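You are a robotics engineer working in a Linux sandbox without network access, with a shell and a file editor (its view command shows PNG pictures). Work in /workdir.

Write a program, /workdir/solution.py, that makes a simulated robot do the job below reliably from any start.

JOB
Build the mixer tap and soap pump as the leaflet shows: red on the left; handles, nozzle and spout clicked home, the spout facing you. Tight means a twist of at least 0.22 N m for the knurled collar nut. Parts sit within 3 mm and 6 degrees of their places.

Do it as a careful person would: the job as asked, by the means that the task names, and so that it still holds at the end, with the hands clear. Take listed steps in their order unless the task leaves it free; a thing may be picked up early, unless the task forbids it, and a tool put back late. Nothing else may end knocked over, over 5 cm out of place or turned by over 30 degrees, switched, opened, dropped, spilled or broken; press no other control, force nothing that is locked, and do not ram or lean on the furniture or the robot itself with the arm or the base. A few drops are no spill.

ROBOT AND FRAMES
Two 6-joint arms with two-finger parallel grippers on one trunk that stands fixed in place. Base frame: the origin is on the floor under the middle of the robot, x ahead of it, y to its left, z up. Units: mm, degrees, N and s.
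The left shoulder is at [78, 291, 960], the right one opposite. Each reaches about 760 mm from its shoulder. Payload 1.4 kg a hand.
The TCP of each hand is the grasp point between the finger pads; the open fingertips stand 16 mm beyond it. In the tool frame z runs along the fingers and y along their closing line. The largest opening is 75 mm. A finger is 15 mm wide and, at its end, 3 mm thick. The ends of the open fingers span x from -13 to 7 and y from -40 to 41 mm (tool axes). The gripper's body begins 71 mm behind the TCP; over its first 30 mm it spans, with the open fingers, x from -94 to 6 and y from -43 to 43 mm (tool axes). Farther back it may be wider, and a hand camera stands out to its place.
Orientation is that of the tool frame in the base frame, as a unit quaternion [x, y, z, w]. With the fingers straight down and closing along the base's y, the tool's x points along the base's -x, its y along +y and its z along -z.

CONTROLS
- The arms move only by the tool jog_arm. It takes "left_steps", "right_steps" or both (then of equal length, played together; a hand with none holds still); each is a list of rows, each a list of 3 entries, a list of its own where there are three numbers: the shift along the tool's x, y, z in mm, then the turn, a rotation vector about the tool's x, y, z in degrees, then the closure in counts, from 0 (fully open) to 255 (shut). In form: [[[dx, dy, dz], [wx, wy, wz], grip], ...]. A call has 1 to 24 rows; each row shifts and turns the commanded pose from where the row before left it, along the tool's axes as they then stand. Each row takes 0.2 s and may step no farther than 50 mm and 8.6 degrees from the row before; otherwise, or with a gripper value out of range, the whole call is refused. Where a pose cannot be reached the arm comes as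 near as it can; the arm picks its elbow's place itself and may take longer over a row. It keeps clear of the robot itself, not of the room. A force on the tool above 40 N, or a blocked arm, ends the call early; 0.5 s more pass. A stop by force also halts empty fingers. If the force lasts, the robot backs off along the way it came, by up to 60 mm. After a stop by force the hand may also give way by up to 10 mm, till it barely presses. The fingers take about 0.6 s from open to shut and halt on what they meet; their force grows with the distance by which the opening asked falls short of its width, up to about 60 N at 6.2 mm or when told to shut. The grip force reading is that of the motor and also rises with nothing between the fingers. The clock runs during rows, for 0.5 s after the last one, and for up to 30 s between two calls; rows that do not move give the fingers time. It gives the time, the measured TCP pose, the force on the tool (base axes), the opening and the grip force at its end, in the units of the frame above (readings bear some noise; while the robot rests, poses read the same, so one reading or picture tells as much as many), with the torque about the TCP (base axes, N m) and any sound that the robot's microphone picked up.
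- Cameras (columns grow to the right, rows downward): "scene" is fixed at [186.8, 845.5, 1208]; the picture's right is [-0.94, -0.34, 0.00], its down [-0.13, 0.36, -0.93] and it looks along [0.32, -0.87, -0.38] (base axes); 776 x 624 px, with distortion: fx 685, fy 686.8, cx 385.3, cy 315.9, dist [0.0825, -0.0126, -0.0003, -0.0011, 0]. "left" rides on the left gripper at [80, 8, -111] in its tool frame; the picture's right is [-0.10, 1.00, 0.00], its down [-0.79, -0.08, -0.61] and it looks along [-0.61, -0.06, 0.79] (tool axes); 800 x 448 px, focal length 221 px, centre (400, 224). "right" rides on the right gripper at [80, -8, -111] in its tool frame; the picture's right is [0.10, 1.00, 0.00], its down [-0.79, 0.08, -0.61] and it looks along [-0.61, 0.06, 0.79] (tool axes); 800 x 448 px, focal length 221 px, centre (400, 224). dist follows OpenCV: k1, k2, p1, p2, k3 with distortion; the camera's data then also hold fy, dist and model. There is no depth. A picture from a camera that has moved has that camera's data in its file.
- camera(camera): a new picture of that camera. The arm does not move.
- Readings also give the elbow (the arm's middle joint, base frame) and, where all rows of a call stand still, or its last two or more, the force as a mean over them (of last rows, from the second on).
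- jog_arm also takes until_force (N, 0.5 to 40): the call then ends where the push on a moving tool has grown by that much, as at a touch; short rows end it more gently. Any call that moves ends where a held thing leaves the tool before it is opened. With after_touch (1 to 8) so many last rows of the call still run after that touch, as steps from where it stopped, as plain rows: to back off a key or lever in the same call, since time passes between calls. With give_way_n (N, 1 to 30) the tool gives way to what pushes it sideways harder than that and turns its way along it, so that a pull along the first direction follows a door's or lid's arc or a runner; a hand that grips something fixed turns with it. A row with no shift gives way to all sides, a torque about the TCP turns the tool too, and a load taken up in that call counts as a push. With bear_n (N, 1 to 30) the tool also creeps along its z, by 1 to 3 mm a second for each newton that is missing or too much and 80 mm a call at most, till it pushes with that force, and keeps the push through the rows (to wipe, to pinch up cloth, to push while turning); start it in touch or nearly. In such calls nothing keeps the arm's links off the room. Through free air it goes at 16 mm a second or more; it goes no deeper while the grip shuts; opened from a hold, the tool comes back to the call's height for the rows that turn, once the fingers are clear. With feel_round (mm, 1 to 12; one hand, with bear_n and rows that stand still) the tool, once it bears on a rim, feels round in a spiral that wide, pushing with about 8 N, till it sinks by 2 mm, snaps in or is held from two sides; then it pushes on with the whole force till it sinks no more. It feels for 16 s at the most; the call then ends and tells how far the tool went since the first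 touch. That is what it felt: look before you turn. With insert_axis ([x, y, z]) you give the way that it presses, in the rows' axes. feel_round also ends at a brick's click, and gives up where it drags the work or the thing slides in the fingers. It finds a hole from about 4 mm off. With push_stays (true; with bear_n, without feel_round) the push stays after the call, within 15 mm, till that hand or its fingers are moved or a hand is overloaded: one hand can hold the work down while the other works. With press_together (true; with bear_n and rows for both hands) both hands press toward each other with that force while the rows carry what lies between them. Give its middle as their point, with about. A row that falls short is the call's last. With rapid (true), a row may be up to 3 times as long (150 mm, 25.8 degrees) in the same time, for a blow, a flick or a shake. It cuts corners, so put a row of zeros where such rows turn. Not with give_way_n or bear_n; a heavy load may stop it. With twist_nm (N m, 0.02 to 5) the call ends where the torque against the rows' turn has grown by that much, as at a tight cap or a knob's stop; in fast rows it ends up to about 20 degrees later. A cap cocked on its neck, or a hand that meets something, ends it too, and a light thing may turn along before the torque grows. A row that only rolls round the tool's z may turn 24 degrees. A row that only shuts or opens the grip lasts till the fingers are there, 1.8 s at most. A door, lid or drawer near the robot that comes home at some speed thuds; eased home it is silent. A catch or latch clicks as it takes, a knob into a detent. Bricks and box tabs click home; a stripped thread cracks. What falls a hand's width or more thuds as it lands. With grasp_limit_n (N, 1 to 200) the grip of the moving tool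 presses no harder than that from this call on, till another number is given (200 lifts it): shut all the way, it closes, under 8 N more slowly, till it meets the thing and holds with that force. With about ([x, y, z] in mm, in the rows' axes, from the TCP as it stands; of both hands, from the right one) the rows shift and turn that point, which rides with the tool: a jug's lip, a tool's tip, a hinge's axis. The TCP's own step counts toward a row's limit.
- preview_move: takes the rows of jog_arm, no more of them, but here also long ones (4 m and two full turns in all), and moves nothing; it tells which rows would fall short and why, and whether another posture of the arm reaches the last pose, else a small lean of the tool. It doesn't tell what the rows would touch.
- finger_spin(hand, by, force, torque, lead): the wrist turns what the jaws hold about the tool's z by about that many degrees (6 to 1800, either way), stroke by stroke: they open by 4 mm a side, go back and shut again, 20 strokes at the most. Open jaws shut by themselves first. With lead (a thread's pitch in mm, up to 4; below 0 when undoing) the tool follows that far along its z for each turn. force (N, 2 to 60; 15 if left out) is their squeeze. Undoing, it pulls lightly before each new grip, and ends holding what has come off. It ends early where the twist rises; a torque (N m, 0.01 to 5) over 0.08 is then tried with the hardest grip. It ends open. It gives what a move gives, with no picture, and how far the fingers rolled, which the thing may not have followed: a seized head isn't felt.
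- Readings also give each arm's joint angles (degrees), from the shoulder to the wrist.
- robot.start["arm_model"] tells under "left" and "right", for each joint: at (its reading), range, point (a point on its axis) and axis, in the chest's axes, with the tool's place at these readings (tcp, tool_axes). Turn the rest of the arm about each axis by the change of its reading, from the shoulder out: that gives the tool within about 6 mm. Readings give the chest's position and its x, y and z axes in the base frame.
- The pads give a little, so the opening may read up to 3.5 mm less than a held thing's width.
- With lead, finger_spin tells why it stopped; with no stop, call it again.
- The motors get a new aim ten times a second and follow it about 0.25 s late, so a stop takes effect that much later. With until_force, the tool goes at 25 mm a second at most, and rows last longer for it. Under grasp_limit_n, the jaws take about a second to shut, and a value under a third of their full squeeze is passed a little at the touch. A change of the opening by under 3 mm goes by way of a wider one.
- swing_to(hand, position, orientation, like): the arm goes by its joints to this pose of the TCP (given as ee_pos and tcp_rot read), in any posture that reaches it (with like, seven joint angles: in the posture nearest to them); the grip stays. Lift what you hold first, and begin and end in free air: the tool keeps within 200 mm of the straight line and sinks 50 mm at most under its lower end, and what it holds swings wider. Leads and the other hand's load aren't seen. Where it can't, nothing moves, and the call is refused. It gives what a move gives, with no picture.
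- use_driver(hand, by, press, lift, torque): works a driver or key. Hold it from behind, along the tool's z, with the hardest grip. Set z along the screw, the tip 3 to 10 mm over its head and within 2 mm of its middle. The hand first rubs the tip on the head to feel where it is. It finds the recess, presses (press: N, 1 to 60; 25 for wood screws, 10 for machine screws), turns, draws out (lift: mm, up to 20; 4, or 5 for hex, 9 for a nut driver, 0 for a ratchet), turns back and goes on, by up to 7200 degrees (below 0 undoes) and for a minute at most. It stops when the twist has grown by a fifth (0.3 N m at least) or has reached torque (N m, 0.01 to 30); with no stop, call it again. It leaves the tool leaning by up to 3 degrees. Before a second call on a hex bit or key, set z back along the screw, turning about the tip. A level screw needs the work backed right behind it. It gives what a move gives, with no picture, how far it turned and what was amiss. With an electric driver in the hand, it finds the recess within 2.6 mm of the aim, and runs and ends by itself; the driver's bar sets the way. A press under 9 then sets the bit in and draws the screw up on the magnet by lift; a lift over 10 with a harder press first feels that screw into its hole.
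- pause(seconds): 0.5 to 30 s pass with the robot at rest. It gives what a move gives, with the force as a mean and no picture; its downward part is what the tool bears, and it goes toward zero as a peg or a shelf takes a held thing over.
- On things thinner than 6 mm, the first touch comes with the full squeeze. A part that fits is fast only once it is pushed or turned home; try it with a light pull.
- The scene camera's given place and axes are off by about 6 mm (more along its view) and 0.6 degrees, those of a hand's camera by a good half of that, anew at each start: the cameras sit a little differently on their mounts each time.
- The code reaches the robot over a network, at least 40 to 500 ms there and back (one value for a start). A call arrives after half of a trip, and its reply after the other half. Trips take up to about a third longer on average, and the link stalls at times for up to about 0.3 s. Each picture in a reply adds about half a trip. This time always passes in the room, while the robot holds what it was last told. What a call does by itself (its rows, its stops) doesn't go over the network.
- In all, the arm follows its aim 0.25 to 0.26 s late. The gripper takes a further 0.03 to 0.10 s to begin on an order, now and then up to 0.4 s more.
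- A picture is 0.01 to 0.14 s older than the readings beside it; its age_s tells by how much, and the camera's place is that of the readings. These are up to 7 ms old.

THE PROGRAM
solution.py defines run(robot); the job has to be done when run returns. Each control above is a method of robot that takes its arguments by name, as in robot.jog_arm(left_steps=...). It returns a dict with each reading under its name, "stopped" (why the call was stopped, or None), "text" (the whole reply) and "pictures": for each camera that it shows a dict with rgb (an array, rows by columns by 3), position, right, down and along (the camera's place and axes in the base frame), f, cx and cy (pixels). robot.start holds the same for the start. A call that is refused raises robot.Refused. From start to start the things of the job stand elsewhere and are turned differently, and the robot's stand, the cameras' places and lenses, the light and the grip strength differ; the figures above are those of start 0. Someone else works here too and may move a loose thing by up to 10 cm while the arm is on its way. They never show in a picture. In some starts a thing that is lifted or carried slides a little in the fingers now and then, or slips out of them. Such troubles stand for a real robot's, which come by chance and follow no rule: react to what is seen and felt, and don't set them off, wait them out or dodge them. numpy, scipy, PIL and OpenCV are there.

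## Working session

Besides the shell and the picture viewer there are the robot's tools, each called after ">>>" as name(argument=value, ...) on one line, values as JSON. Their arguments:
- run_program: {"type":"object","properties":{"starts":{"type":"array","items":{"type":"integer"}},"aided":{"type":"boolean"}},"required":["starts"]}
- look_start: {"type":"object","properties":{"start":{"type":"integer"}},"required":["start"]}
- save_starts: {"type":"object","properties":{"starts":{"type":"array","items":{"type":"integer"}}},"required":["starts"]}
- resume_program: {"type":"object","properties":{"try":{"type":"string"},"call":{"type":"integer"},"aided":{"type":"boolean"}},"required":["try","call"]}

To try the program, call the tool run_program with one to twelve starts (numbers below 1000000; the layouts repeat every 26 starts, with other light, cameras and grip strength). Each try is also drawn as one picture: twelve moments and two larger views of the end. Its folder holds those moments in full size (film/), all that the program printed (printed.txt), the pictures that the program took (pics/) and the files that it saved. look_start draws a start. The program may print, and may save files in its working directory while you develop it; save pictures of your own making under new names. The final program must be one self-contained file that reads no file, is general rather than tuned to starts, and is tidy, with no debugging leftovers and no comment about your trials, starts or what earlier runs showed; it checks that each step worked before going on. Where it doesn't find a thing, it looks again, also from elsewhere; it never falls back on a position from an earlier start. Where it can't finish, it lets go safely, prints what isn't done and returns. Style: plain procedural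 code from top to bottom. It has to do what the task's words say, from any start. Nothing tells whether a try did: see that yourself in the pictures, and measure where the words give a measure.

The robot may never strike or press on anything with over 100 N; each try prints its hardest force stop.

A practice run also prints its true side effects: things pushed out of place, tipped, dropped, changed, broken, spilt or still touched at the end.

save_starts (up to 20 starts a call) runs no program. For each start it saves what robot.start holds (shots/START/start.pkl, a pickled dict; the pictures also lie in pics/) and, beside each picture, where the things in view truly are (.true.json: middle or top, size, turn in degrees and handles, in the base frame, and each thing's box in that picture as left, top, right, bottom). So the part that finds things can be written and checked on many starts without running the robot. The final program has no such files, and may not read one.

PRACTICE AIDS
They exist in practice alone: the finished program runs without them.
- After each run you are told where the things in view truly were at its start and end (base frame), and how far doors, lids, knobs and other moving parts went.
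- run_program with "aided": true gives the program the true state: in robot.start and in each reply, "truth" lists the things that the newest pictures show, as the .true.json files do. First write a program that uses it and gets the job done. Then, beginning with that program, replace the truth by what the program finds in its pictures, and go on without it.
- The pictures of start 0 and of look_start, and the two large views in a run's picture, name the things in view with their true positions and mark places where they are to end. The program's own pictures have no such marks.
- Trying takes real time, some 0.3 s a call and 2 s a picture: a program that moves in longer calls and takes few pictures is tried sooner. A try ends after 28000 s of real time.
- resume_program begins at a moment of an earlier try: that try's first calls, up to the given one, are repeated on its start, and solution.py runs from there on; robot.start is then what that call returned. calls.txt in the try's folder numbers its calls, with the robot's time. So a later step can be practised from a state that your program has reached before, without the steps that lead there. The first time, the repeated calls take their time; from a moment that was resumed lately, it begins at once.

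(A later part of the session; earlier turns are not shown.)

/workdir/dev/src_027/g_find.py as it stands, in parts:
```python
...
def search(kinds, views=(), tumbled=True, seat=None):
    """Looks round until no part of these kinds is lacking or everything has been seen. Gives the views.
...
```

```bash
cd /workdir/dev; cat src/g_find.py; cat sp.sh; cat st.py
```

```text
# ---------------------------------------------------------------- finding the parts

# What parts may lie on: two corners, the height, and how much brightness counts beside colour to tell them from it.
MAT, DECK = ((-270, -555), (260, 430), TABLE, 0.0), ((-58, -213), (58, 123), 0.0, 0.3)


def cells_of(surface, step):
    (x0, y0), (x1, y1), level, _ = surface
    xs, ys = np.arange(x0, x1 + 1, step), np.arange(y0, y1 + 1, step)
    return grid(xs, ys, [level]).reshape(len(xs), len(ys), 3)


def chroma(rgb):
    """How much redder and bluer than green pixels are, and how bright, as logarithms."""
    red, green, blue = np.moveaxis(np.log(rgb + np.float32(10)), -1, 0)
    return np.stack([red - green, blue - green, green], -1)


def brassiness(colours):
    return np.mean(colours[..., 0] - colours[..., 1] > 0.75, -1)


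def screened(view, surface, clouds):
    """The view with the clouds masked and with its signs: 1 where something lies on the surface, -1 where it is bare."""
    above = [cloud for cloud in clouds if cloud[:, 2].max() > surface[2] + 1]
    colours = chroma(view['rgb']) * np.float32([1, 1, surface[3]])
    view = masked(view, view['mask'] | stencil(view['camera'], above + view['other_arm'], 2))
    cells = cells_of(surface, 5)
    uv = project(view['camera'], cells)
    shown = ~pixel(view['mask'], uv)
    core = shown & np.all(np.abs(cells - cells.mean((0, 1))) <= np.ptp(cells, axis=(0, 1)) * 0.38, 2)
    view['signs'] = np.zeros(SIZE[::-1], np.float16)
    if core.sum() > 30:
        odd = np.linalg.norm(colours - np.median(pixel(colours, uv[core]), 0), axis=2) / 0.27
        bare = ndimage.binary_opening(shown & (pixel(odd, uv) < 0.4), np.ones((3, 3)))
        if bare.any():
            view['signs'][:] = np.clip(4 * odd - 2, -1, 1) * (stencil(view['camera'], [cells[bare]]) & ~view['mask'])
    return view


def nearness(view, points):
    """How much a view tells about each point: 1 at best, 0 where it is hidden or far."""
    far = np.linalg.norm(points - view['camera'][:3, 3], axis=-1)
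    return np.minimum(1, (250 / far) ** 2) * (far < 480) * ~pixel(view['mask'], project(view['camera'], points))


def spots_on(surface, views):
    """The patches of a surface over which screened views show something, each as its cells with a margin."""
    cells = cells_of(surface, 3)
    taken = np.zeros(cells.shape[:2], bool)
    for height in (6, 13, 21):
        points, total, weight = cells + Z * height, 0, 0.1
        for view in views:
            signs, share = pixel(view['signs'], project(view['camera'], points)), nearness(view, points)
            total, weight = total + share * signs, weight + share * (signs != 0)
        taken |= total > 0.4 * weight
    labels, count = ndimage.label(ndimage.binary_dilation(ndimage.binary_opening(taken, np.ones((3, 3))), iterations=2))
    return [cells[labels == label] for label in range(1, count + 1)]


def filling(view, part, T, shifts):
    """For each shift of the part: how well its silhouette is filled in a screened view, with bare ground round it."""
    inside = stencil(view['camera'], clouds_at(part, T))
    rim = (cv2.dilate(inside.astype(np.uint8), np.ones((9, 9))) > cv2.dilate(inside.astype(np.uint8), np.ones((3, 3))))
    middle = apply(T, part['middle'])
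    offsets, score = project(view['camera'], middle + shifts) - project(view['camera'], middle), 0
    for region, sign in ((inside, 0.5), (rim, -0.5)):
        uv = cv2.findNonZero(region.astype(np.uint8))
        if uv is not None:
            uv = uv[np.arange(120) * 7919 % len(uv), 0]
            score = score + sign * pixel(view['signs'], uv + offsets[:, None]).mean(1, dtype=float)
    return score


def colours_of(view, part, T):
    """The chroma of the pixels that show the part."""
    return chroma(view['rgb'][stencil(view['camera'], clouds_at(part, T)) & ~view['mask']])


def note_tint(view, part):
    """Keeps the clearest sign so far of the part's colour mark: above 0 for red, below 0 for blue."""
    colours = colours_of(view, part, part['pose'])
    if len(colours) > 150:
        red, blue = (colours[:, :2] - STATE[view['hand']]['cast']).T
        tint = np.mean((red > 0.3) & (red + blue > 0.25)) - 3 * np.mean((blue > 0.15) & (blue - red > 0.35))
        part['tint'] = max(part['tint'], tint, key=abs)


def note_cast(views):
    """Learns a camera's colour cast from the grey deck."""
    cells = grid([-45, 45], np.arange(-140, 121, 10), [0])
    greys = []
    for view in views:
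        uv = project(view['camera'], cells)
        greys += list(chroma(pixel(view['rgb'], uv))[~pixel(view['mask'], uv) & ~hidden(cells, view['camera'][:3, 3], TAP)])
    STATE[views[0]['hand']]['cast'] = np.median(greys, 0)[:2]


def likeness(view, part, T):
    """How much a screened view looks like the part at this pose: by outline, silhouette, underside and metal."""
    score = match(view, body_of(part, T)) + 0.5 * np.sum(filling(view, part, T, np.zeros((1, 3))))
    if T[2, 2] < -0.99:
        score += 0.3 * (match(view, placed(shape(rims=part['shape']['rims'][:1]), T)) - 0.35)
    colours = colours_of(view, part, T)
    if len(colours) and part['kind'] not in ('rack', 'spout'):
        brass = brassiness(colours)
        score -= max(0, 0.6 - 2 * brass) if part['brass'] else brass
    return score


def best_views(views, points, count=3):
    """The views that tell most about some points, and their shares."""
    shares = np.array([nearness(view, points).mean() for view in views])
    best = [i for i in np.argsort(-shares)[:count] if shares[i] > 0.05]
    return [views[i] for i in best], shares[best] / (shares[best].sum() + 0.08)


def identify(views, cells, kind, tumbled):
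    """For each rest of a kind of part, the score and the part that best explain a spot in screened views."""
    middle, part = cells.mean(0), new_part(kind, None)
    views, shares = best_views(views, cells + Z * 12)
    key = (kind, tumbled, len(cells) // 30, *np.round(middle / 4), *[id(view['rgb']) for view in views])
    if key in STATE['identified']:
        return STATE['identified'][key]
    found = STATE['identified'][key] = []
    for axes in [axes for axes, _ in part['rests'] if views and (tumbled or axes[2, 2] > 0.999)]:
        starts = []
        for yaw in yaws_of(part, axes, 6 if kind in ('rack', 'spout') else 15):
            T = resting(part, turn(Z * yaw) @ axes, middle)
            scores = shares @ [sweep(view, body_of(part, T), pose(cells - middle), 1.3, 4.0)
                               + 0.5 * filling(view, part, T, cells - middle) for view in views]
            starts.append((scores.max(), shifted(T, cells[scores.argmax()] - middle)))
        T = max(starts, key=lambda start: start[0])[1]
        T = refine(views, part['shape'], T, pose(apply(T, part['middle'])),
                   [0.01, 0.01, 8 if len(starts) > 1 else 0.01, 4, 4, 0.01], (3, 2.5, 2), spacing=1.5)[0]
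        found.append((shares @ [likeness(view, part, T) for view in views], new_part(kind, T)))
    return found


def in_hole(views, kind, poses):
    """The score and the part that best fit the views among poses in a hole of the rack or of the tap."""
    part, cover = new_part(kind, poses[0]), joined(assembly(), *map(body_of, loose('rack')))
    top = np.vstack(clouds_at(part, poses[0]))[:, 2].max()
    views, shares = best_views(views, poses[0][:3, 3] * [1, 1, 0] + np.outer([(top + poses[0][2, 3]) / 2, top], Z), 5)
    shifts, options = pose(grid(*[np.arange(-3, 3.1, 1.5)] * 2, [0])), []
    for T in poses:
        shown = shares * [len(edge_samples(view, body_of(part, T), cover, 3.0)[0]) for view in views]
        scores = np.array([sweep(view, body_of(part, T), shifts, 0.7, 3.0, cover).max() for view in views])
        options.append((shown @ (scores - 0.15), 1.5 * shown @ scores / (shown.sum() + 2), T))
    _, score, T = max(options, key=lambda option: option[0])
    return score, dict(part, pose=T, in_hole=True)


def loose(kind):
    return [part for part in STATE['loose'] if part['kind'] == kind]


def lacking(kind):
    """How many parts of a kind are neither built in nor known to lie somewhere."""
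    return KINDS[kind]['count'] - sum(part['kind'] == kind for part in STATE['loose'] + STATE['built'])


def forget(part, near):
    STATE['loose'] = [other for other in STATE['loose'] if other is not part]
    STATE['hint'] = near


def hunches(views, kinds, tumbled, seat):
    """What the views show where no known thing is: scores and parts, the best first."""
    room, found = things(), []
    rivals = [kind for kind, k in KINDS.items() if loose('rack') and kind not in kinds + ['rack'] and not k['berth']
              and (loose(kind) or lacking(kind))]
    least, most = (1500, 4000) if kinds == ['rack'] else (300, 2500) if kinds == ['spout'] else (0, 900)
    for surface in (MAT, DECK) if tumbled else (MAT,):
        clear = [screened(view, surface, clouds_of(room)) for view in views]
        for cells in spots_on(surface, clear):
            if least < len(cells) < most:
                wanted = sum([identify(clear, cells, kind, tumbled) for kind in kinds], [])
                if any(score > 0.33 for score, _ in wanted):
                    others = sum([identify(clear, cells, kind, False) for kind in rivals], [])
                    score, part = max(wanted + others, key=lambda hunch: hunch[0])
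                    if distances(np.vstack(clouds_at(part, part['pose'])), room).min() > -6:
                        found.append((score, part))
                        say('   hunch', len(cells), middle_of(found[-1][1]), *['%s/%.0f %.2f' % (p['kind'], np.degrees(np.arccos(np.clip(p['pose'][2, 2], -1, 1))), s) for s, p in sorted(wanted + others, key=lambda f: -f[0])[:3]])  #D
    for kind in kinds:
        for rack in loose('rack') if KINDS[kind]['berth'] else ():
            yaws = yaws_of(KINDS[kind], np.eye(3), 4)
            found.append(in_hole(views, kind, rack['pose'] @ pose(KINDS[kind]['berth'], spin(Z, yaws) @ KINDS[kind]['lean'])))
            say('   berth', kind, round(found[-1][0], 2), heading_of(found[-1][1]['pose'][:3, 0]))  #D
        if seat is not None:
            found.append(in_hole(views, kind, seat))
            say('   seat', kind, round(found[-1][0], 2), found[-1][1]['pose'][2, 3])  #D
    return sorted([hunch for hunch in found if hunch[0] > 0.33], key=lambda hunch: -hunch[0])


def look_at(point, views=()):
    """A picture of a point by the hand that gets the best sight of it, from another side than the views; or None."""
    room, options = things(), []
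    earlier = np.array([-Z] + [unit(view['camera'][:3, 3] - point) for view in views if nearness(view, point) > 0.4])
    around = point + np.vstack([grid([-14, 14], [-14, 14], [0]), Z * 8])
    for hand, side in SIDE.items():
        for off, tilt, far in grid([-85, -55, -28, 0, 28, 55, 85], [0, 15, 30, 45], [180, 220, 270, 340]):
            heading = outward(hand, point) + off
            axes, sight = aim(heading, tilt), aim(heading, tilt + 14)[:, 2]
            T = pose(point - far * sight - axes @ STATE[hand]['mount'][:3, 3], axes)
            novelty = min(np.degrees(np.arccos(min(1, np.max(earlier @ -sight)))), 30)
            if T[2, 3] > TABLE + 75 and reachable(hand, T, 36):
                options.append((novelty / 3 - far / 20 - tilt / 8 - abs(off) / 25 + side * point[1] / 80, hand, T))
    best = (-np.inf, None, None)
    for score, hand, T in sorted(options, key=lambda option: -option[0]):
        if score > best[0] and clearance(hand, [T], 75, joined(room, STATE['unknown'])) > 28:
            score -= 14 * np.mean(hidden(around, (T @ STATE[hand]['mount'])[:3, 3], room))
            best = max(best, (score, hand, T), key=lambda option: option[0])
    _, hand, T = best
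    if hand is None:
        return None
    go_home(OTHER[hand])
    travel(hand, T, 75)
    return look(hand)


def unseen_place(views, tried):
    """The place on the table or the deck round which most is left to be seen, near the last hint; or None."""
    cells = np.vstack([cells_of(surface, 30)[1:].reshape(-1, 3) for surface in (MAT, DECK)]) + Z * 12
    cells, room = cells[(cells[:, 0] < 215) & (cells[:, 1] < 400)], things()
    cells = cells[~hidden(cells, Z * 1e5, room)]
    seen = sum(nearness(view, cells) * ~hidden(cells, view['camera'][:3, 3], room) for view in views)
    seen = seen + sum(np.linalg.norm(cells - point, axis=1) < 40 for point in tried)
    cells = cells[np.broadcast_to(seen, len(cells)) < 0.6]
    worth = 1 / (1 + np.sum((cells - STATE['hint'])[:, :2] ** 2, 1) / 100 ** 2)
    return cells[np.argmax(worth ** 0.5 * ((np.linalg.norm(cells[:, None] - cells, axis=2) < 100) @ worth))] if len(cells) else None


def room_for(kind, poses):
    """The room that a part may take up at any of these poses, however it is turned about the upright."""
    points = np.vstack(KINDS[kind]['clouds'])
    radius = np.hypot(points[:, 0], points[:, 1]).max()
    return rod([poses[0][:3, 3], poses[-1][:3, 3] + Z * points[:, 2].max()], [radius, radius])


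def unknown_room(kinds, seat):
    """Where tall things that have not been found yet may stand."""
    if lacking('rack'):
        return box((-200, -600, TABLE), (200, 400, 160))
    berths = [room_for(kind, [loose('rack')[0]['pose'] @ pose(k['berth'])]) for kind, k in KINDS.items()
              if k['berth'] and lacking(kind)]
    return joined(*berths, *[room_for(kind, seat) for kind in kinds if seat is not None])


def remember(part, views):
    STATE['loose'].append(part)
    for view in best_views(views, middle_of(part)[None])[0] if part['count'] > 1 else ():
        note_tint(view, part)
    say('FOUND', part['kind'], part['pose'][:3, 3], 'tilt %.0f yaw %.0f tint %.2f' % (np.degrees(np.arccos(np.clip(part['pose'][2, 2], -1, 1))), heading_of(part['pose'][:3, 0]), part['tint']))  #D


def search(kinds, views=(), tumbled=True, seat=None):
    """Looks round until no part of these kinds is lacking or everything has been seen. Gives the views.

    A hunch is looked at closely, up to twice, unless it is plain. A faint one is taken when nothing better turns up.
    """
    views, tried, STATE['identified'] = list(views), [], {}
    for _ in range(40):
        kinds = [kind for kind in kinds if lacking(kind)]
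        target, faint, known, STATE['unknown'] = None, [], len(STATE['loose']), unknown_room(kinds, seat)
        for score, part in hunches(views, kinds, tumbled, seat) if views and kinds else ():
            middle = middle_of(part)
            looks = min(2, sum(np.linalg.norm((point - middle)[:2]) < 45 for point in tried))
            plain = (0.6, 0.5, 0.45) if part['in_hole'] else (9, 0.7, 0.48) if tumbled else (0.62, 0.55, 0.48)
            score += 0.1 * (looks == 2 and np.linalg.norm((middle - STATE['hint'])[:2]) < 60)
            twins = [other for other in loose(part['kind']) if np.linalg.norm(middle_of(other) - middle) < 130]
            if not lacking(part['kind']):
                if part['kind'] not in kinds and score > 0.7 and len(twins) == 1:
                    twins[0]['pose'] = part['pose']
            elif score > plain[looks]:
                remember(part, views)
            elif part['kind'] in kinds and looks == 2:
                faint.append(part)
            elif part['kind'] in kinds and target is None:
                target = middle
        if len(STATE['loose']) > known:
            continue
        target = unseen_place(views, tried) if target is None and kinds else target
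        if target is not None:
            say('LOOK', kinds, target)  #D
            tried.append(target)
            views += filter(None, [look_at(target, views)])
        elif faint:
            remember(faint[0], views)
        else:
            break
    return views


def locate(view, part, span):
    """The pose of a loose part near where it is thought to be; None if it is hidden. Forgets a part that is not there."""
    T, steps, frame = part['pose'], np.arange(-span, span + 0.1), pose(middle_of(part))
    cover = joined(*map(body_of, loose('rack')), assembly(), FURNITURE)
    shown, whole = [len(edge_samples(view, body_of(part), screen, 2.0)[0]) for screen in (cover, shape())]
    if shown < max(30, 0.3 * whole) and not part['in_hole'] or shown < 30:
        return None
    yaws = np.arange(-12, 13, 3) if len(yaws_of(part, T, 15)) > 1 and not part['in_hole'] else [0]
    sixes = grid([0], [0], yaws, steps, steps, [0])
    scores = sweep(view, body_of(part), motions_in(frame, sixes), 1.0, 1.5, cover) - 0.002 * np.linalg.norm(sixes, axis=1)
    start = motions_in(frame, sixes[[scores.argmax()]])[0] @ T
    spread = [0.002, 0.002, 20 if len(yaws) > 1 else 0.002, 20, 20, 0.02]
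    T = refine([view], part['shape'], start, frame, spread, (3, 2.5, 2, 2), cover, 1.0, expected=T)[0]
    score = match(view, body_of(part, T), cover)
    say('   locate', part['kind'], gap(frame, T @ inv(part['pose']) @ frame)[2:5], round(score, 2))  #D
    if score < 0.22 and shown < 0.6 * whole and not part['in_hole']:
        return None
    if score < 0.22:
        forget(part, frame[:3, 3])
        raise Unfinished(f"the {part['kind']} was not where it had been")
    if part['count'] > 1:
        sighted = dict(part, pose=T)
        note_tint(view, sighted)
        part['tint'] = sighted['tint']
    return T
#!/bin/bash
# sp.sh run step [width] : compact log of a step
d=/workdir/runs/$1; awk -v s="STEP $2" '/^STEP/{on=($0==s)} on' $d/log.txt | sed -e 's/ lag \[[^]]*\]//; s/ M \[[^]]*\]//; s/  */ /g; s/\[ /[/g; s/ \]/]/g; s/grasp_limit_n//' | cut -c1-${3:-170}
import sys,re,glob,numpy as np,collections
D=collections.defaultdict(lambda:collections.defaultdict(list))
for r in sorted(sum([glob.glob(f'/workdir/runs/{a}_*') for a in sys.argv[1:]],[])):
    step=None; n=0
    for l in open(r+'/log.txt'):
        w=l.split()
        if l.startswith('STEP'): step=l[5:].strip(); n=0; nb=0; D[step]['F'].append(0)
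        elif step is None: continue
        elif l.startswith('   miss'): n+=1
        elif l.startswith('   BASE'): D[step]['rounds'].append(n); n=0; nb+=1; D[step]['base'].append(w[1]+('*' if nb>1 else '')+('s' if 'snap' in l else ''))
        elif l.startswith('   seen'): D[step]['seen'].append('%s/%.2f'%(w[2],max(map(float,re.findall(r'-?\d+\.\d*',l)))))
        elif l.startswith('   locate'): D[step]['locate'].append(float(w[-1]))
        m=re.search(r' F \[([^\]]*)\]',l)
        if m and step: D[step]['F'][-1]=max(D[step]['F'][-1],round(np.linalg.norm(eval(m.group(1)))))
for s,d in D.items():
    print(s); print('   rounds',*d['rounds'],'| F',*d['F'],'| locate',*sorted(d['locate'])[:4]); print('   base',*d['base']); print('   seen',*d['seen'])
```

```bash
cd /workdir/dev; python3 st.py 025 026 027; ./sp.sh 027_start37 "right collar nut" | tail -32;  ./sp.sh 027_start37 "left collar nut" | tail -32
```

```text
soap pump flange
   rounds 6 6 3 2 4 5 2 8 4 4 7 5 5 2 4 2 6 | F 6 3 3 4 2 2 2 5 7 5 1 9 3 3 2 6 5 3 | locate 0.48 0.5 0.51 0.53
   base -22.4 -22.1 -22.3 -21.9 -21.9 -22.1 -21.9 -22.0 -22.1 -21.9 -22.4 -21.9 -22.1 -22.3 -21.9 -22.0 -22.3
   seen 1/0.52 1/0.60 1/0.56 1/0.56 0/0.56 0/0.59 0/0.58 1/0.55 1/0.53 0/0.62 1/0.54 0/0.62 0/0.57 0/0.50 0/0.60 1/0.58 1/0.59
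spout bush
   rounds 4 2 5 2 4 4 3 3 4 7 4 5 2 3 2 3 2 | F 3 4 3 3 3 5 5 4 5 4 4 4 3 6 8 5 5 | locate 0.69 0.72 0.73 0.74
   base 36.8 36.3 36.9 37.0 36.6 36.9 36.2 37.0 36.6 36.7 36.5 36.1 36.3 36.8 37.0 36.5 36.2
   seen -1/0.72 -1/0.63 -1/0.63 -1/0.59 1/0.68 -1/0.59 1/0.65 1/0.64 -1/0.63 -1/0.57 -1/0.63 -1/0.65 -1/0.60 -1/0.72 -1/0.68 -1/0.72 1/0.60
red cartridge
   rounds 2 3 8 4 2 4 3 4 2 4 2 2 2 3 6 3 7 6 | F 9 13 9 10 11 10 10 11 11 11 9 10 9 9 9 9 8 | locate 0.39 0.44 0.47 0.48
   base 37.1 37.1 37.0 36.8 36.8 37.4 37.4 58.9 36.6* 37.2 37.7 37.7 37.5 37.2 37.4 37.4 36.5 37.3
   seen 2/0.43 2/0.42 4/0.47 3/0.44 2/0.39 2/0.42 3/0.38 2/0.41 2/0.45 2/0.44 -2/0.42 2/0.41 3/0.44 3/0.39 3/0.39 2/0.44 2/0.42
blue cartridge
   rounds 2 4 5 5 6 5 3 4 6 4 6 2 5 2 3 3 3 | F 10 11 9 9 11 11 10 8 11 11 11 9 11 8 10 8 9 | locate 0.55 0.56 0.57 0.57
   base 36.8 36.6 38.0 37.8 37.1 37.0 36.8 37.3 37.6 36.9 37.5 37.9 36.9 37.0 36.9 37.5 36.9
   seen 3/0.44 2/0.44 2/0.50 2/0.44 2/0.43 3/0.45 2/0.38 3/0.41 3/0.43 4/0.50 4/0.45 2/0.52 3/0.44 2/0.41 2/0.45 2/0.42 3/0.51
left collar nut
   rounds 4 4 8 7 8 3 3 8 3 3 3 3 2 2 6 6 2 | F 6 4 5 5 5 15 5 4 6 6 6 5 8 5 5 6 6 | locate 0.83 0.83 0.85 0.88
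   base 57.7 57.6 57.5 57.4 57.6 57.1 57.5 57.6 57.8 57.4 57.6 57.5 57.5 57.6 57.6 57.4 57.5
   seen 0/0.73 1/0.72 1/0.72 1/0.73 1/0.70 1/0.68 1/0.70 1/0.68 1/0.71 1/0.71 1/0.71 1/0.71 1/0.75 1/0.73 0/0.73 1/0.73 1/0.73
right collar nut
   rounds 5 5 5 2 5 8 6 4 5 4 8 3 5 2 8 2 | F 6 6 11 5 5 6 5 6 6 5 6 5 7 6 5 6 | locate 0.81 0.83 0.83 0.83
   base 56.9 57.4 56.9 57.8 57.5 57.5 57.5 57.2 57.3 57.5 57.7 57.4 57.8 57.3 57.5 57.5
   seen 1/0.68 1/0.73 1/0.76 1/0.75 1/0.64 1/0.68 1/0.65 0/0.65 1/0.72 1/0.76 1/0.70 1/0.74 1/0.77 1/0.69 1/0.72 1/0.74
trim ring
   rounds 5 6 3 2 5 3 2 7 4 3 8 3 2 3 3 4 | F 3 3 2 2 3 5 4 3 3 3 4 3 3 5 3 3 | locate 0.05 0.54 0.56 0.57
   base 61.8 62.1 62.9 62.0 61.6 62.6 62.2 62.6 62.3 61.9 62.0 62.6 62.1 62.7 62.4 62.7
   seen 1/0.46 1/0.48 0/0.55 1/0.59 1/0.45 0/0.53 1/0.49 1/0.42 0/0.52 1/0.51 1/0.54 1/0.58 1/0.61 1/0.48 1/0.50 0/0.50
left shroud
   rounds 5 3 4 2 7 2 6 2 5 2 7 3 4 2 4 4 | F 3 4 4 5 3 4 3 4 3 3 3 2 3 4 3 9 | locate 0.41 0.42 0.42 0.43
   base 50.4 50.3 49.9 50.2 50.5 50.4 50.7 50.3 50.5 50.7 50.7 50.4 50.8 50.6 50.7 50.5
   seen 0/0.48 1/0.40 1/0.51 0/0.44 0/0.46 0/0.46 1/0.42 0/0.47 1/0.46 1/0.44 -1/0.46 1/0.51 1/0.47 1/0.45 1/0.46 1/0.45
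right shroud
   rounds 6 4 3 3 2 2 3 2 3 5 5 2 3 2 4 4 | F 3 4 4 3 3 5 4 5 4 5 3 4 4 3 14 4 | locate 0.3 0.33 0.35 0.43
   base 50.6 49.8 50.0 50.2 50.1 50.5 50.7 50.1 50.6 50.3 50.4 50.3 49.7 50.6 53.1 50.4
   seen 1/0.39 0/0.36 1/0.33 0/0.41 1/0.42 1/0.38 1/0.40 0/0.41 1/0.39 0/0.37 1/0.36 1/0.42 0/0.40 1/0.35 6/0.19 1/0.47
soap pump
   rounds 6 3 2 2 8 5 2 2 2 6 9 2 7 2 2 7 | F 2 2 2 5 5 2 2 2 4 4 6 3 4 2 3 3 | locate 0.53 0.54 0.55 0.58
   base -30.6 -30.4 -30.2 -30.6 -30.5 -29.8 -30.5 -30.1 -30.3 -30.6 -29.9 -30.6 -30.6 -30.4 -30.6 -30.4
   seen 0/0.37 0/0.42 1/0.40 0/0.42 1/0.47 0/0.46 0/0.44 1/0.47 1/0.44 0/0.46 0/0.45 1/0.43 1/0.41 0/0.36 1/0.42 0/0.46
soap nozzle
   rounds 4 4 4 3 4 4 2 4 2 5 3 7 4 6 3 8 5 8 8 8 8 7 8 5 8 3 6 5 3 5 6 4 2 8 8 5 3 3 8 2 5 3 3 2 4 4 4 2 | F 12 11 10 33 13 8 10 11 10 9 9 10 11 11 24 10 | locate 0.02 0.13 0.21 0.31
   base 36.5s 36.6s 37.5s 45.8 45.8* 45.7* 46.1* 46.5* 46.0* 46.8* 46.3* 46.4* 47.0* 46.6* 45.9* 51.7* 51.4* 50.7* 35.5* 32.9* 52.2* 48.1* 47.2* 48.9* 47.6* 46.9* 46.0* 49.5* 49.3* 49.9* 48.6* 49.8* 49.3* 51.5* 31.6* 37.2*s 36.1s 37.8s 35.8s 37.1s 37.2s 37.7s 37.4s 37.5s 36.4s 37.3s 36.5s 37.7s
   seen 1/0.54 1/0.51 2/0.61 1/0.49 1/0.55 2/0.55 1/0.43 1/0.54 1/0.53 2/0.60 1/0.57 2/0.55 1/0.62 1/0.45 1/0.53 2/0.60
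red handle
   rounds 4 4 4 3 4 2 5 3 3 3 4 2 5 3 7 3 | F 5 4 4 6 3 4 9 8 7 4 4 6 15 13 7 4 | locate 0.09 0.1 0.34 0.35
   base 76.1s 75.7s 74.9s 74.9s 75.9s 76.1s 75.2s 75.8s 75.9s 75.9s 76.2s 76.3s 74.2s 75.9s 75.3s 75.6s
   seen 1/0.47 0/0.49 1/0.42 1/0.53 0/0.54 0/0.50 0/0.45 0/0.55 0/0.40 0/0.33 0/0.45 0/0.39 0/0.39 0/0.43 0/0.34 1/0.42
blue handle
   rounds 3 4 4 8 3 3 4 3 5 4 2 4 2 2 5 6 | F 6 19 8 4 5 5 3 15 6 5 8 7 3 5 3 22 14 | locate 0.0 0.0 0.0 0.0
   base 76.1s 75.4s 75.5s 76.0s 75.9s 75.8s 76.2s 75.4s 75.9s 75.3s 75.9s 75.4s 76.6s 72.8 75.8*s 75.2s
   seen 0/0.48 1/0.48 0/0.43 1/0.39 0/0.51 0/0.42 1/0.46 1/0.40 0/0.36 0/0.39 1/0.44 0/0.42 0/0.43 0/0.35 1/0.40
spout
   rounds 8 11 8 8 8 4 8 3 4 6 8 8 8 8 8 8 8 8 3 8 5 6 7 7 3 7 4 6 5 | F 7 29 26 25 10 4 28 8 5 7 5 8 6 7 6 | locate 0.15 0.25 0.26 0.27
   base 31.9s 64.3 32.2*s 63.1 65.0* 65.6* 71.3* 71.1* 77.2* 30.1*s 29.3 30.0* 29.9* 29.9* 30.1* 30.0* 29.6 30.3* 30.2* 29.4*s 29.8s 28.6 28.6*s 29.7s 29.6s 29.6s 29.6s 29.9s 29.3s
   seen -2/0.47 -1/0.33 -1/0.48 -1/0.53 0/0.60 -2/0.46 -2/0.57 -1/0.56 -1/0.48 -1/0.54 1/0.57 -1/0.55
gap
   rounds | F 6 0 21 0 5 0 8 0 0 0 | locate 0.3 0.32 0.33 0.34
   base
   seen
 282 l 548.5 [-10.2 71.3 74.9] h24 t45.0 F [-0.41, 0.36, 0.38] w 41.1 23.3 {'': 25} 
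 283 l 552.3 [-1. 85.4 74.2] h-91 t44.3 F [-4.4, 2.6, -0.1] w 40.7 22.4 {'twist_nm': 0.12} 
 284 l 556.5 [-9.7 69.6 74.9] h23 t44.8 F [-1.3, 2.3, 0.0] w 54.9 0.1 
 285 l 558.4 [-10. 71.2 72.8] h24 t45.1 F [0.25, -0.03, 0.11] w 41.7 23.8 {'': 25} 
 286 l 562.2 [0. 86.4 72.2] h-91 t43.6 F [-3.8, 1.2, -0.4] w 41.7 22.9 {'twist_nm': 0.12} 
 287 l 566.3 [-9.6 70.3 75.2] h24 t45.2 F [-2.7, 2.1, -0.9] w 55.6 0.0 
 288 l 568.3 [-10.4 70.9 74.4] h24 t45.1 F [-0.5, 0.54, 0.11] w 41.7 24.0 {'': 25} 
 289 l 572.4 [-0.7 85.7 73.8] h-91 t44.4 F [-3.1, 1.9, 0.0] w 41.7 24.2 {'twist_nm': 0.12} 
 290 l 576.5 [-9.9 70.5 74.5] h24 t44.9 F [-2.0, 2.4, -0.5] w 55.9 0.1 
 291 l 578.5 [-10.5 71.3 73.3] h24 t44.9 F [-1.2, 1.4, 0.07] w 41.3 23.8 {'': 25} 
 292 l 582.7 [-0.7 85.8 73.1] h-91 t44.2 F [-2.6, 1.7, 0.2] w 41.4 23.3 {'twist_nm': 0.12} 
 293 l 586.8 [-10.1 70.1 74.1] h23 t45.2 F [-1.1, 1.5, -0.1] w 55.2 0.0 
 294 l 588.8 [-10.3 71.6 73.3] h24 t45.1 F [-0.46, 0.37, 0.62] w 40.7 21.9 {'': 25} 
 295 l 594.5 [-0.6 85.7 73.3] h-91 t44.2 F [1.6, 0.1, 0.0] w 40.5 21.8 {'twist_nm': 0.12} 
 296 l 598.7 [-10.1 69.7 73.5] h23 t45.1 F [1.8, -1.8, 0.3] w 55.4 0.1 
 297 l 600.8 [-10.1 71.3 72.3] h24 t45.0 F [-0.45, 0.52, 0.33] w 40.9 23.0 {'': 25} 
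 298 l 604.5 [-0.5 86.2 72.2] h-91 t44.3 F [-1.2, 1.9, -0.1] w 40.8 21.6 {'twist_nm': 0.12} 
 299 l 608.7 [-10.1 70.3 72.6] h23 t45.0 F [-1.0, 0.7, -0.4] w 54.5 0.1 
 300 l 610.9 [-10.4 71.1 71.4] h24 t44.9 F [-0.86, 0.82, 0.14] w 41.4 22.2 {'': 25} 
 301 l 616.6 [-0.3 86.4 71.4] h-91 t44.3 F [-0.5, 0.3, -0.9] w 41.4 22.7 {'twist_nm': 0.12} 
 302 l 620.8 [-10.9 70.9 71.8] h24 t44.9 F [-3.1, 3.5, 0.5] w 55.2 0.1 
 303 l 622.7 [-10.5 71.3 70.9] h24 t44.6 F [-0.77, 1.06, -0.16] w 41.7 23.8 {'': 25} 
 304 l 626.6 [-0.2 86.7 71.1] h-91 t44.0 F [3.0, 0.3, 1.0] w 41.7 24.2 {'twist_nm': 0.12} 
 305 l 630.9 [-10.2 71. 72.3] h24 t45.0 F [-2.3, 2.7, -0.7] w 54.6 0.0 
 306 l 632.7 [-10. 71.7 71.7] h24 t45.1 F [0.41, -0.52, 0.58] w 41.6 24.3 {'': 25} 
 307 l 637.6 [-0.5 85.9 71.8] h-91 t44.4 F [0.7, 1.0, 0.4] w 41.6 24.4 {'twist_nm': 0.12} 
 308 l 641.8 [-10. 70.6 71.2] h24 t44.9 F [-1.7, 2.3, -0.3] w 55.5 0.1 
 309 l 643.5 [-10.8 71. 69.8] h24 t44.6 F [-0.4, 0.88, -0.12] w 46.1 23.7 {'': 25} 
FAILED the nut is not on its thread 
 travel [-302.72 449.94 215.1] (28, array([6., 44.]), np.float64(6.0), np.float64(215.0))
 310 l 645.4 [-34.3 77.6 104.7] h24 t43.5 F [1.7, -1.6, 0.4] w 30.9 0.1 stopped in row 4 (left hand): the held thing left the tool; the commanded pose is now the measured
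 311 l 646.8 [-34.6 77.7 164.4] h24 t43.5 F [1.3, -1.5, 0.9] w 0.3 10.5 
```

```bash
cd /workdir/dev; grep -n "PAD" src/a_geometry.py src/b_shapes.py src/c_vision.py src/e_calibrate.py | head; grep -n "TAP = " -A14 src/b_shapes.py; python3 - <<'E'
import glob,re
for r in sorted(glob.glob('/workdir/runs/02[4-7]_*')):
    on=False
    for l in open(r+'/log.txt'):
        if l.startswith('   stroke'): on=True; rows=[]; head=l.strip()
        elif on and (l.startswith('STEP') or l.startswith('FAILED')):
            on=False
            print(r[-11:],head,len(rows),' '.join('%s/%s'%x for x in rows[-7:]))
        elif on and 'grasp_limit_n' in l:
            m=re.search(r'\[\s*(\S+)\s+(\S+)\s+(\S+?)\s*\] h',l); w=re.search(r' w (\S+)',l)
            rows.append((m.group(3),w.group(1)))
E
```

```text
151:TAP = joined(block((-60, -215, -25), (60, 125, 0)), placed(VALVE, pose((0, 75, 0))), placed(VALVE, pose((0, -75, 0))),
152-             turned([(21, 10), (21, 62.2)], [(21, 62.2), (13.55, 62.2)]),
153-             shape(rims=[[0, -170, 0, 0, 0, 1, 12.1]]), box((-11, -75, 14), (11, 75, 36)))
154-
155-# The left hand's visible finger edges in the tool's frame, when shut: finger, least opening, two ends.
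156-FINGER_EDGES = np.array([
157-    [-1, 0, 6.3, -2.2, 15.2, 7.1, -6.6, -12.7], [-1, 0, 7.1, -6.6, -12.7, 6.4, -24.6, -53.4],
158-    [-1, 0, 6.4, -24.6, -53.4, 4.5, -25.8, -60.1], [-1, 0, 4.5, -25.8, -60.1, 5.0, -4.9, -60.5],
159-    [-1, 10, 5.6, 0.7, 15.7, 5.5, -3.7, -53.6], [-1, 15, -6.8, 0.3, 15.5, -44.0, -1.9, -23.9],
160-    [-1, 60, 4.5, -25.8, -60.1, -45.6, -23.6, -61.2], [-1, 60, 5.0, -4.9, -60.5, -16.0, -5.4, -60.1],
161-    [-1, 0, 6.3, -2.2, 15.2, 5.6, 0.7, 15.7], [1, 0, 6.3, 2.3, 15.2, 5.6, -0.7, 15.7],
162-    [1, 0, 6.3, 2.3, 15.2, 7.2, 6.7, -12.6], [1, 0, 7.2, 6.7, -12.6, 5.0, 22.1, -44.7],
163-    [1, 50, 4.6, 23.9, -49.5, 3.3, 24.8, -67.8], [1, 60, 3.3, 24.8, -67.8, -38.3, 25.2, -67.4],
164-    [1, 15, -6.8, -0.3, 15.5, -45.5, 1.6, -27.8], [1, 50, 5.9, -31.0, -62.3, 6.1, -13.7, -62.5],
165-    [1, 50, 2.8, -35.4, -66.7, 4.9, -35.0, -72.0]])
/025_start0 stroke left 36 120 -0.87 15 77.5/40.3 75.8/40.3 75.4/40.1 76.6/40.1 74.4/40.4 75.3/41.5 75.4/40.9
/025_start0 stroke right 84 115 -0.79 15 79.3/40.2 77.6/40.8 78.9/41.1 78.9/41.4 76.3/41.6 75.2/41.1 75.1/40.8
/025_start1 stroke left 35 120 -0.87 15 78./40.3 76.3/40.5 77./40.4 76./40.3 76.7/40.6 75.6/41.4 75.7/40.9
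/025_start1 stroke right 89 120 -0.87 15 80.9/40.3 81.7/40.1 80.3/40.1 81.1/40.2 79.5/40.4 72.6/41.8 72.9/41.4
025_start11 stroke left 24 115 -0.71 15 76./41.3 73./40.4 72.9/40.3 72.6/40.8 73.1/41.1 71.4/41.6 71.7/40.9
025_start11 stroke right 78 120 -0.87 15 76.3/40.2 76.6/40.1 77./40.2 74.5/40.4 74.5/40.1 74.9/41.4 74.8/41.1
025_start14 stroke left 34 120 -0.87 15 80.3/41.5 79.6/41.2 79.3/41.4 80./41.4 78.3/41.3 75.7/40.7 75.8/40.4
025_start14 stroke right 88 120 -0.87 15 76.9/41.5 76.1/41.0 73.6/41.0 74.3/40.3 73.7/40.1 74.1/41.3 74.1/41.1
/025_start2 stroke left 37 120 -0.87 15 76.8/41.4 76.2/41.4 76.5/41.4 75.5/41.7 74.8/41.6 75.5/41.1 75.5/40.7
/025_start2 stroke right 83 115 -0.87 15 73./41.6 73.7/41.4 72.4/41.1 71.9/40.6 71.1/41.1 73.8/41.6 73.9/41.2
/025_start3 stroke left 36 120 -0.87 15 76.2/41.7 74.5/41.7 74.6/41.7 73.2/41.5 73.5/41.4 75./40.9 74.9/40.6
/025_start3 stroke right 88 120 -0.79 15 75.2/40.3 75.5/40.6 73.5/40.1 71.9/40.4 72.9/40.1 74.3/41.3 74.2/40.9
/025_start7 stroke left 37 120 -0.87 15 76.4/40.3 75.8/40.7 77.2/40.4 75.7/40.5 75.5/40.4 74.8/41.0 74.9/40.8
/025_start7 stroke right 87 120 -0.87 15 80.7/40.4 79.8/40.4 81.2/40.1 79.8/40.1 79.5/40.0 73.7/41.3 73.8/40.6
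/025_start8 stroke left 36 120 -0.87 15 74.8/41.3 75.4/41.5 75.1/41.8 74.8/41.6 74./41.7 75.3/40.9 75.3/40.6
/025_start8 stroke right 89 120 -0.79 17 80.2/40.3 80.5/40.0 72.5/41.0 72.5/40.7 72.7/40.3 72./41.3 72.2/41.3
027_start26 stroke left 36 120 -0.87 15 74.9/40.5 75.1/40.6 74./40.5 72.7/40.2 72./40.6 72.9/41.7 73.1/41.3
027_start26 stroke right 83 115 -0.79 15 72.2/41.3 73.2/41.3 70.7/41.7 71.3/40.4 71.3/41.4 71.2/41.4 71.4/41.1
027_start27 stroke left 34 120 -0.87 15 73.2/40.7 74.9/40.7 74.7/40.1 74.2/40.2 74.1/40.4 74.1/41.2 74.1/40.3
027_start27 stroke right 89 120 -0.87 15 81.3/40.3 81.6/40.0 80.5/40.2 80.5/40.2 81.4/39.7 71.7/41.5 71.7/41.1
027_start29 stroke left 36 120 -0.87 15 74.4/40.5 74.1/40.3 71.9/40.5 73.4/40.3 72./40.2 73.2/41.7 73.3/41.2
027_start29 stroke right 89 120 -0.79 15 76.9/40.3 75.5/40.3 75.9/40.2 75.4/40.4 76.3/40.4 73.2/41.0 73.4/40.4
027_start31 stroke left 38 120 -0.87 15 75./40.1 75./40.7 72./40.6 73./40.3 71.3/40.3 73.9/40.9 73.8/40.4
027_start31 stroke right 88 120 -0.87 15 77.3/40.2 75.8/40.2 74.6/40.2 75.8/40.4 75.4/40.3 73.4/41.6 73.4/41.2
027_start33 stroke left 37 120 -0.87 15 76.2/40.2 75.1/40.4 73.4/40.4 74./40.0 73.8/40.4 74.1/40.9 74.1/40.3
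027_start33 stroke right 87 120 -0.87 15 73.5/40.1 74.1/40.2 73.1/40.4 73.3/40.0 73.6/40.6 72.2/40.8 72.2/40.5
027_start34 stroke left 36 120 -0.87 15 79.9/41.1 78.7/41.3 77.2/41.0 77.5/41.3 77.4/40.8 73.7/41.4 73.5/41.0
027_start34 stroke right 83 115 -0.87 15 74.7/41.6 73.7/41.2 73.3/40.7 73.5/40.5 72.7/41.1 73.1/41.6 72.9/41.2
027_start37 stroke left 24 115 -0.71 11 73.3/41.3 73.3/40.7 72.3/40.9 71.4/41.4 70.9/41.7 71.7/41.6 69.8/46.1
027_start38 stroke left 21 110 -0.71 16 73.2/41.4 71.4/41.6 73.2/40.5 72.5/41.5 72.8/41.6 70.3/40.7 70.3/40.4
027_start38 stroke right 74 120 -0.87 15 76.3/41.7 77./41.5 75.3/41.6 74.5/41.4 73.2/41.5 73.8/41.0 73.8/40.5
027_start43 stroke left 37 120 -0.87 15 77.4/40.3 78./40.4 78.1/40.3 78.5/40.3 78.5/40.2 74.2/41.6 74.1/41.1
027_start43 stroke right 90 120 -0.87 15 74.6/40.6 73.8/40.4 73.8/40.3 73.2/40.4 70.5/40.5 73.6/41.7 73.7/41.4
```

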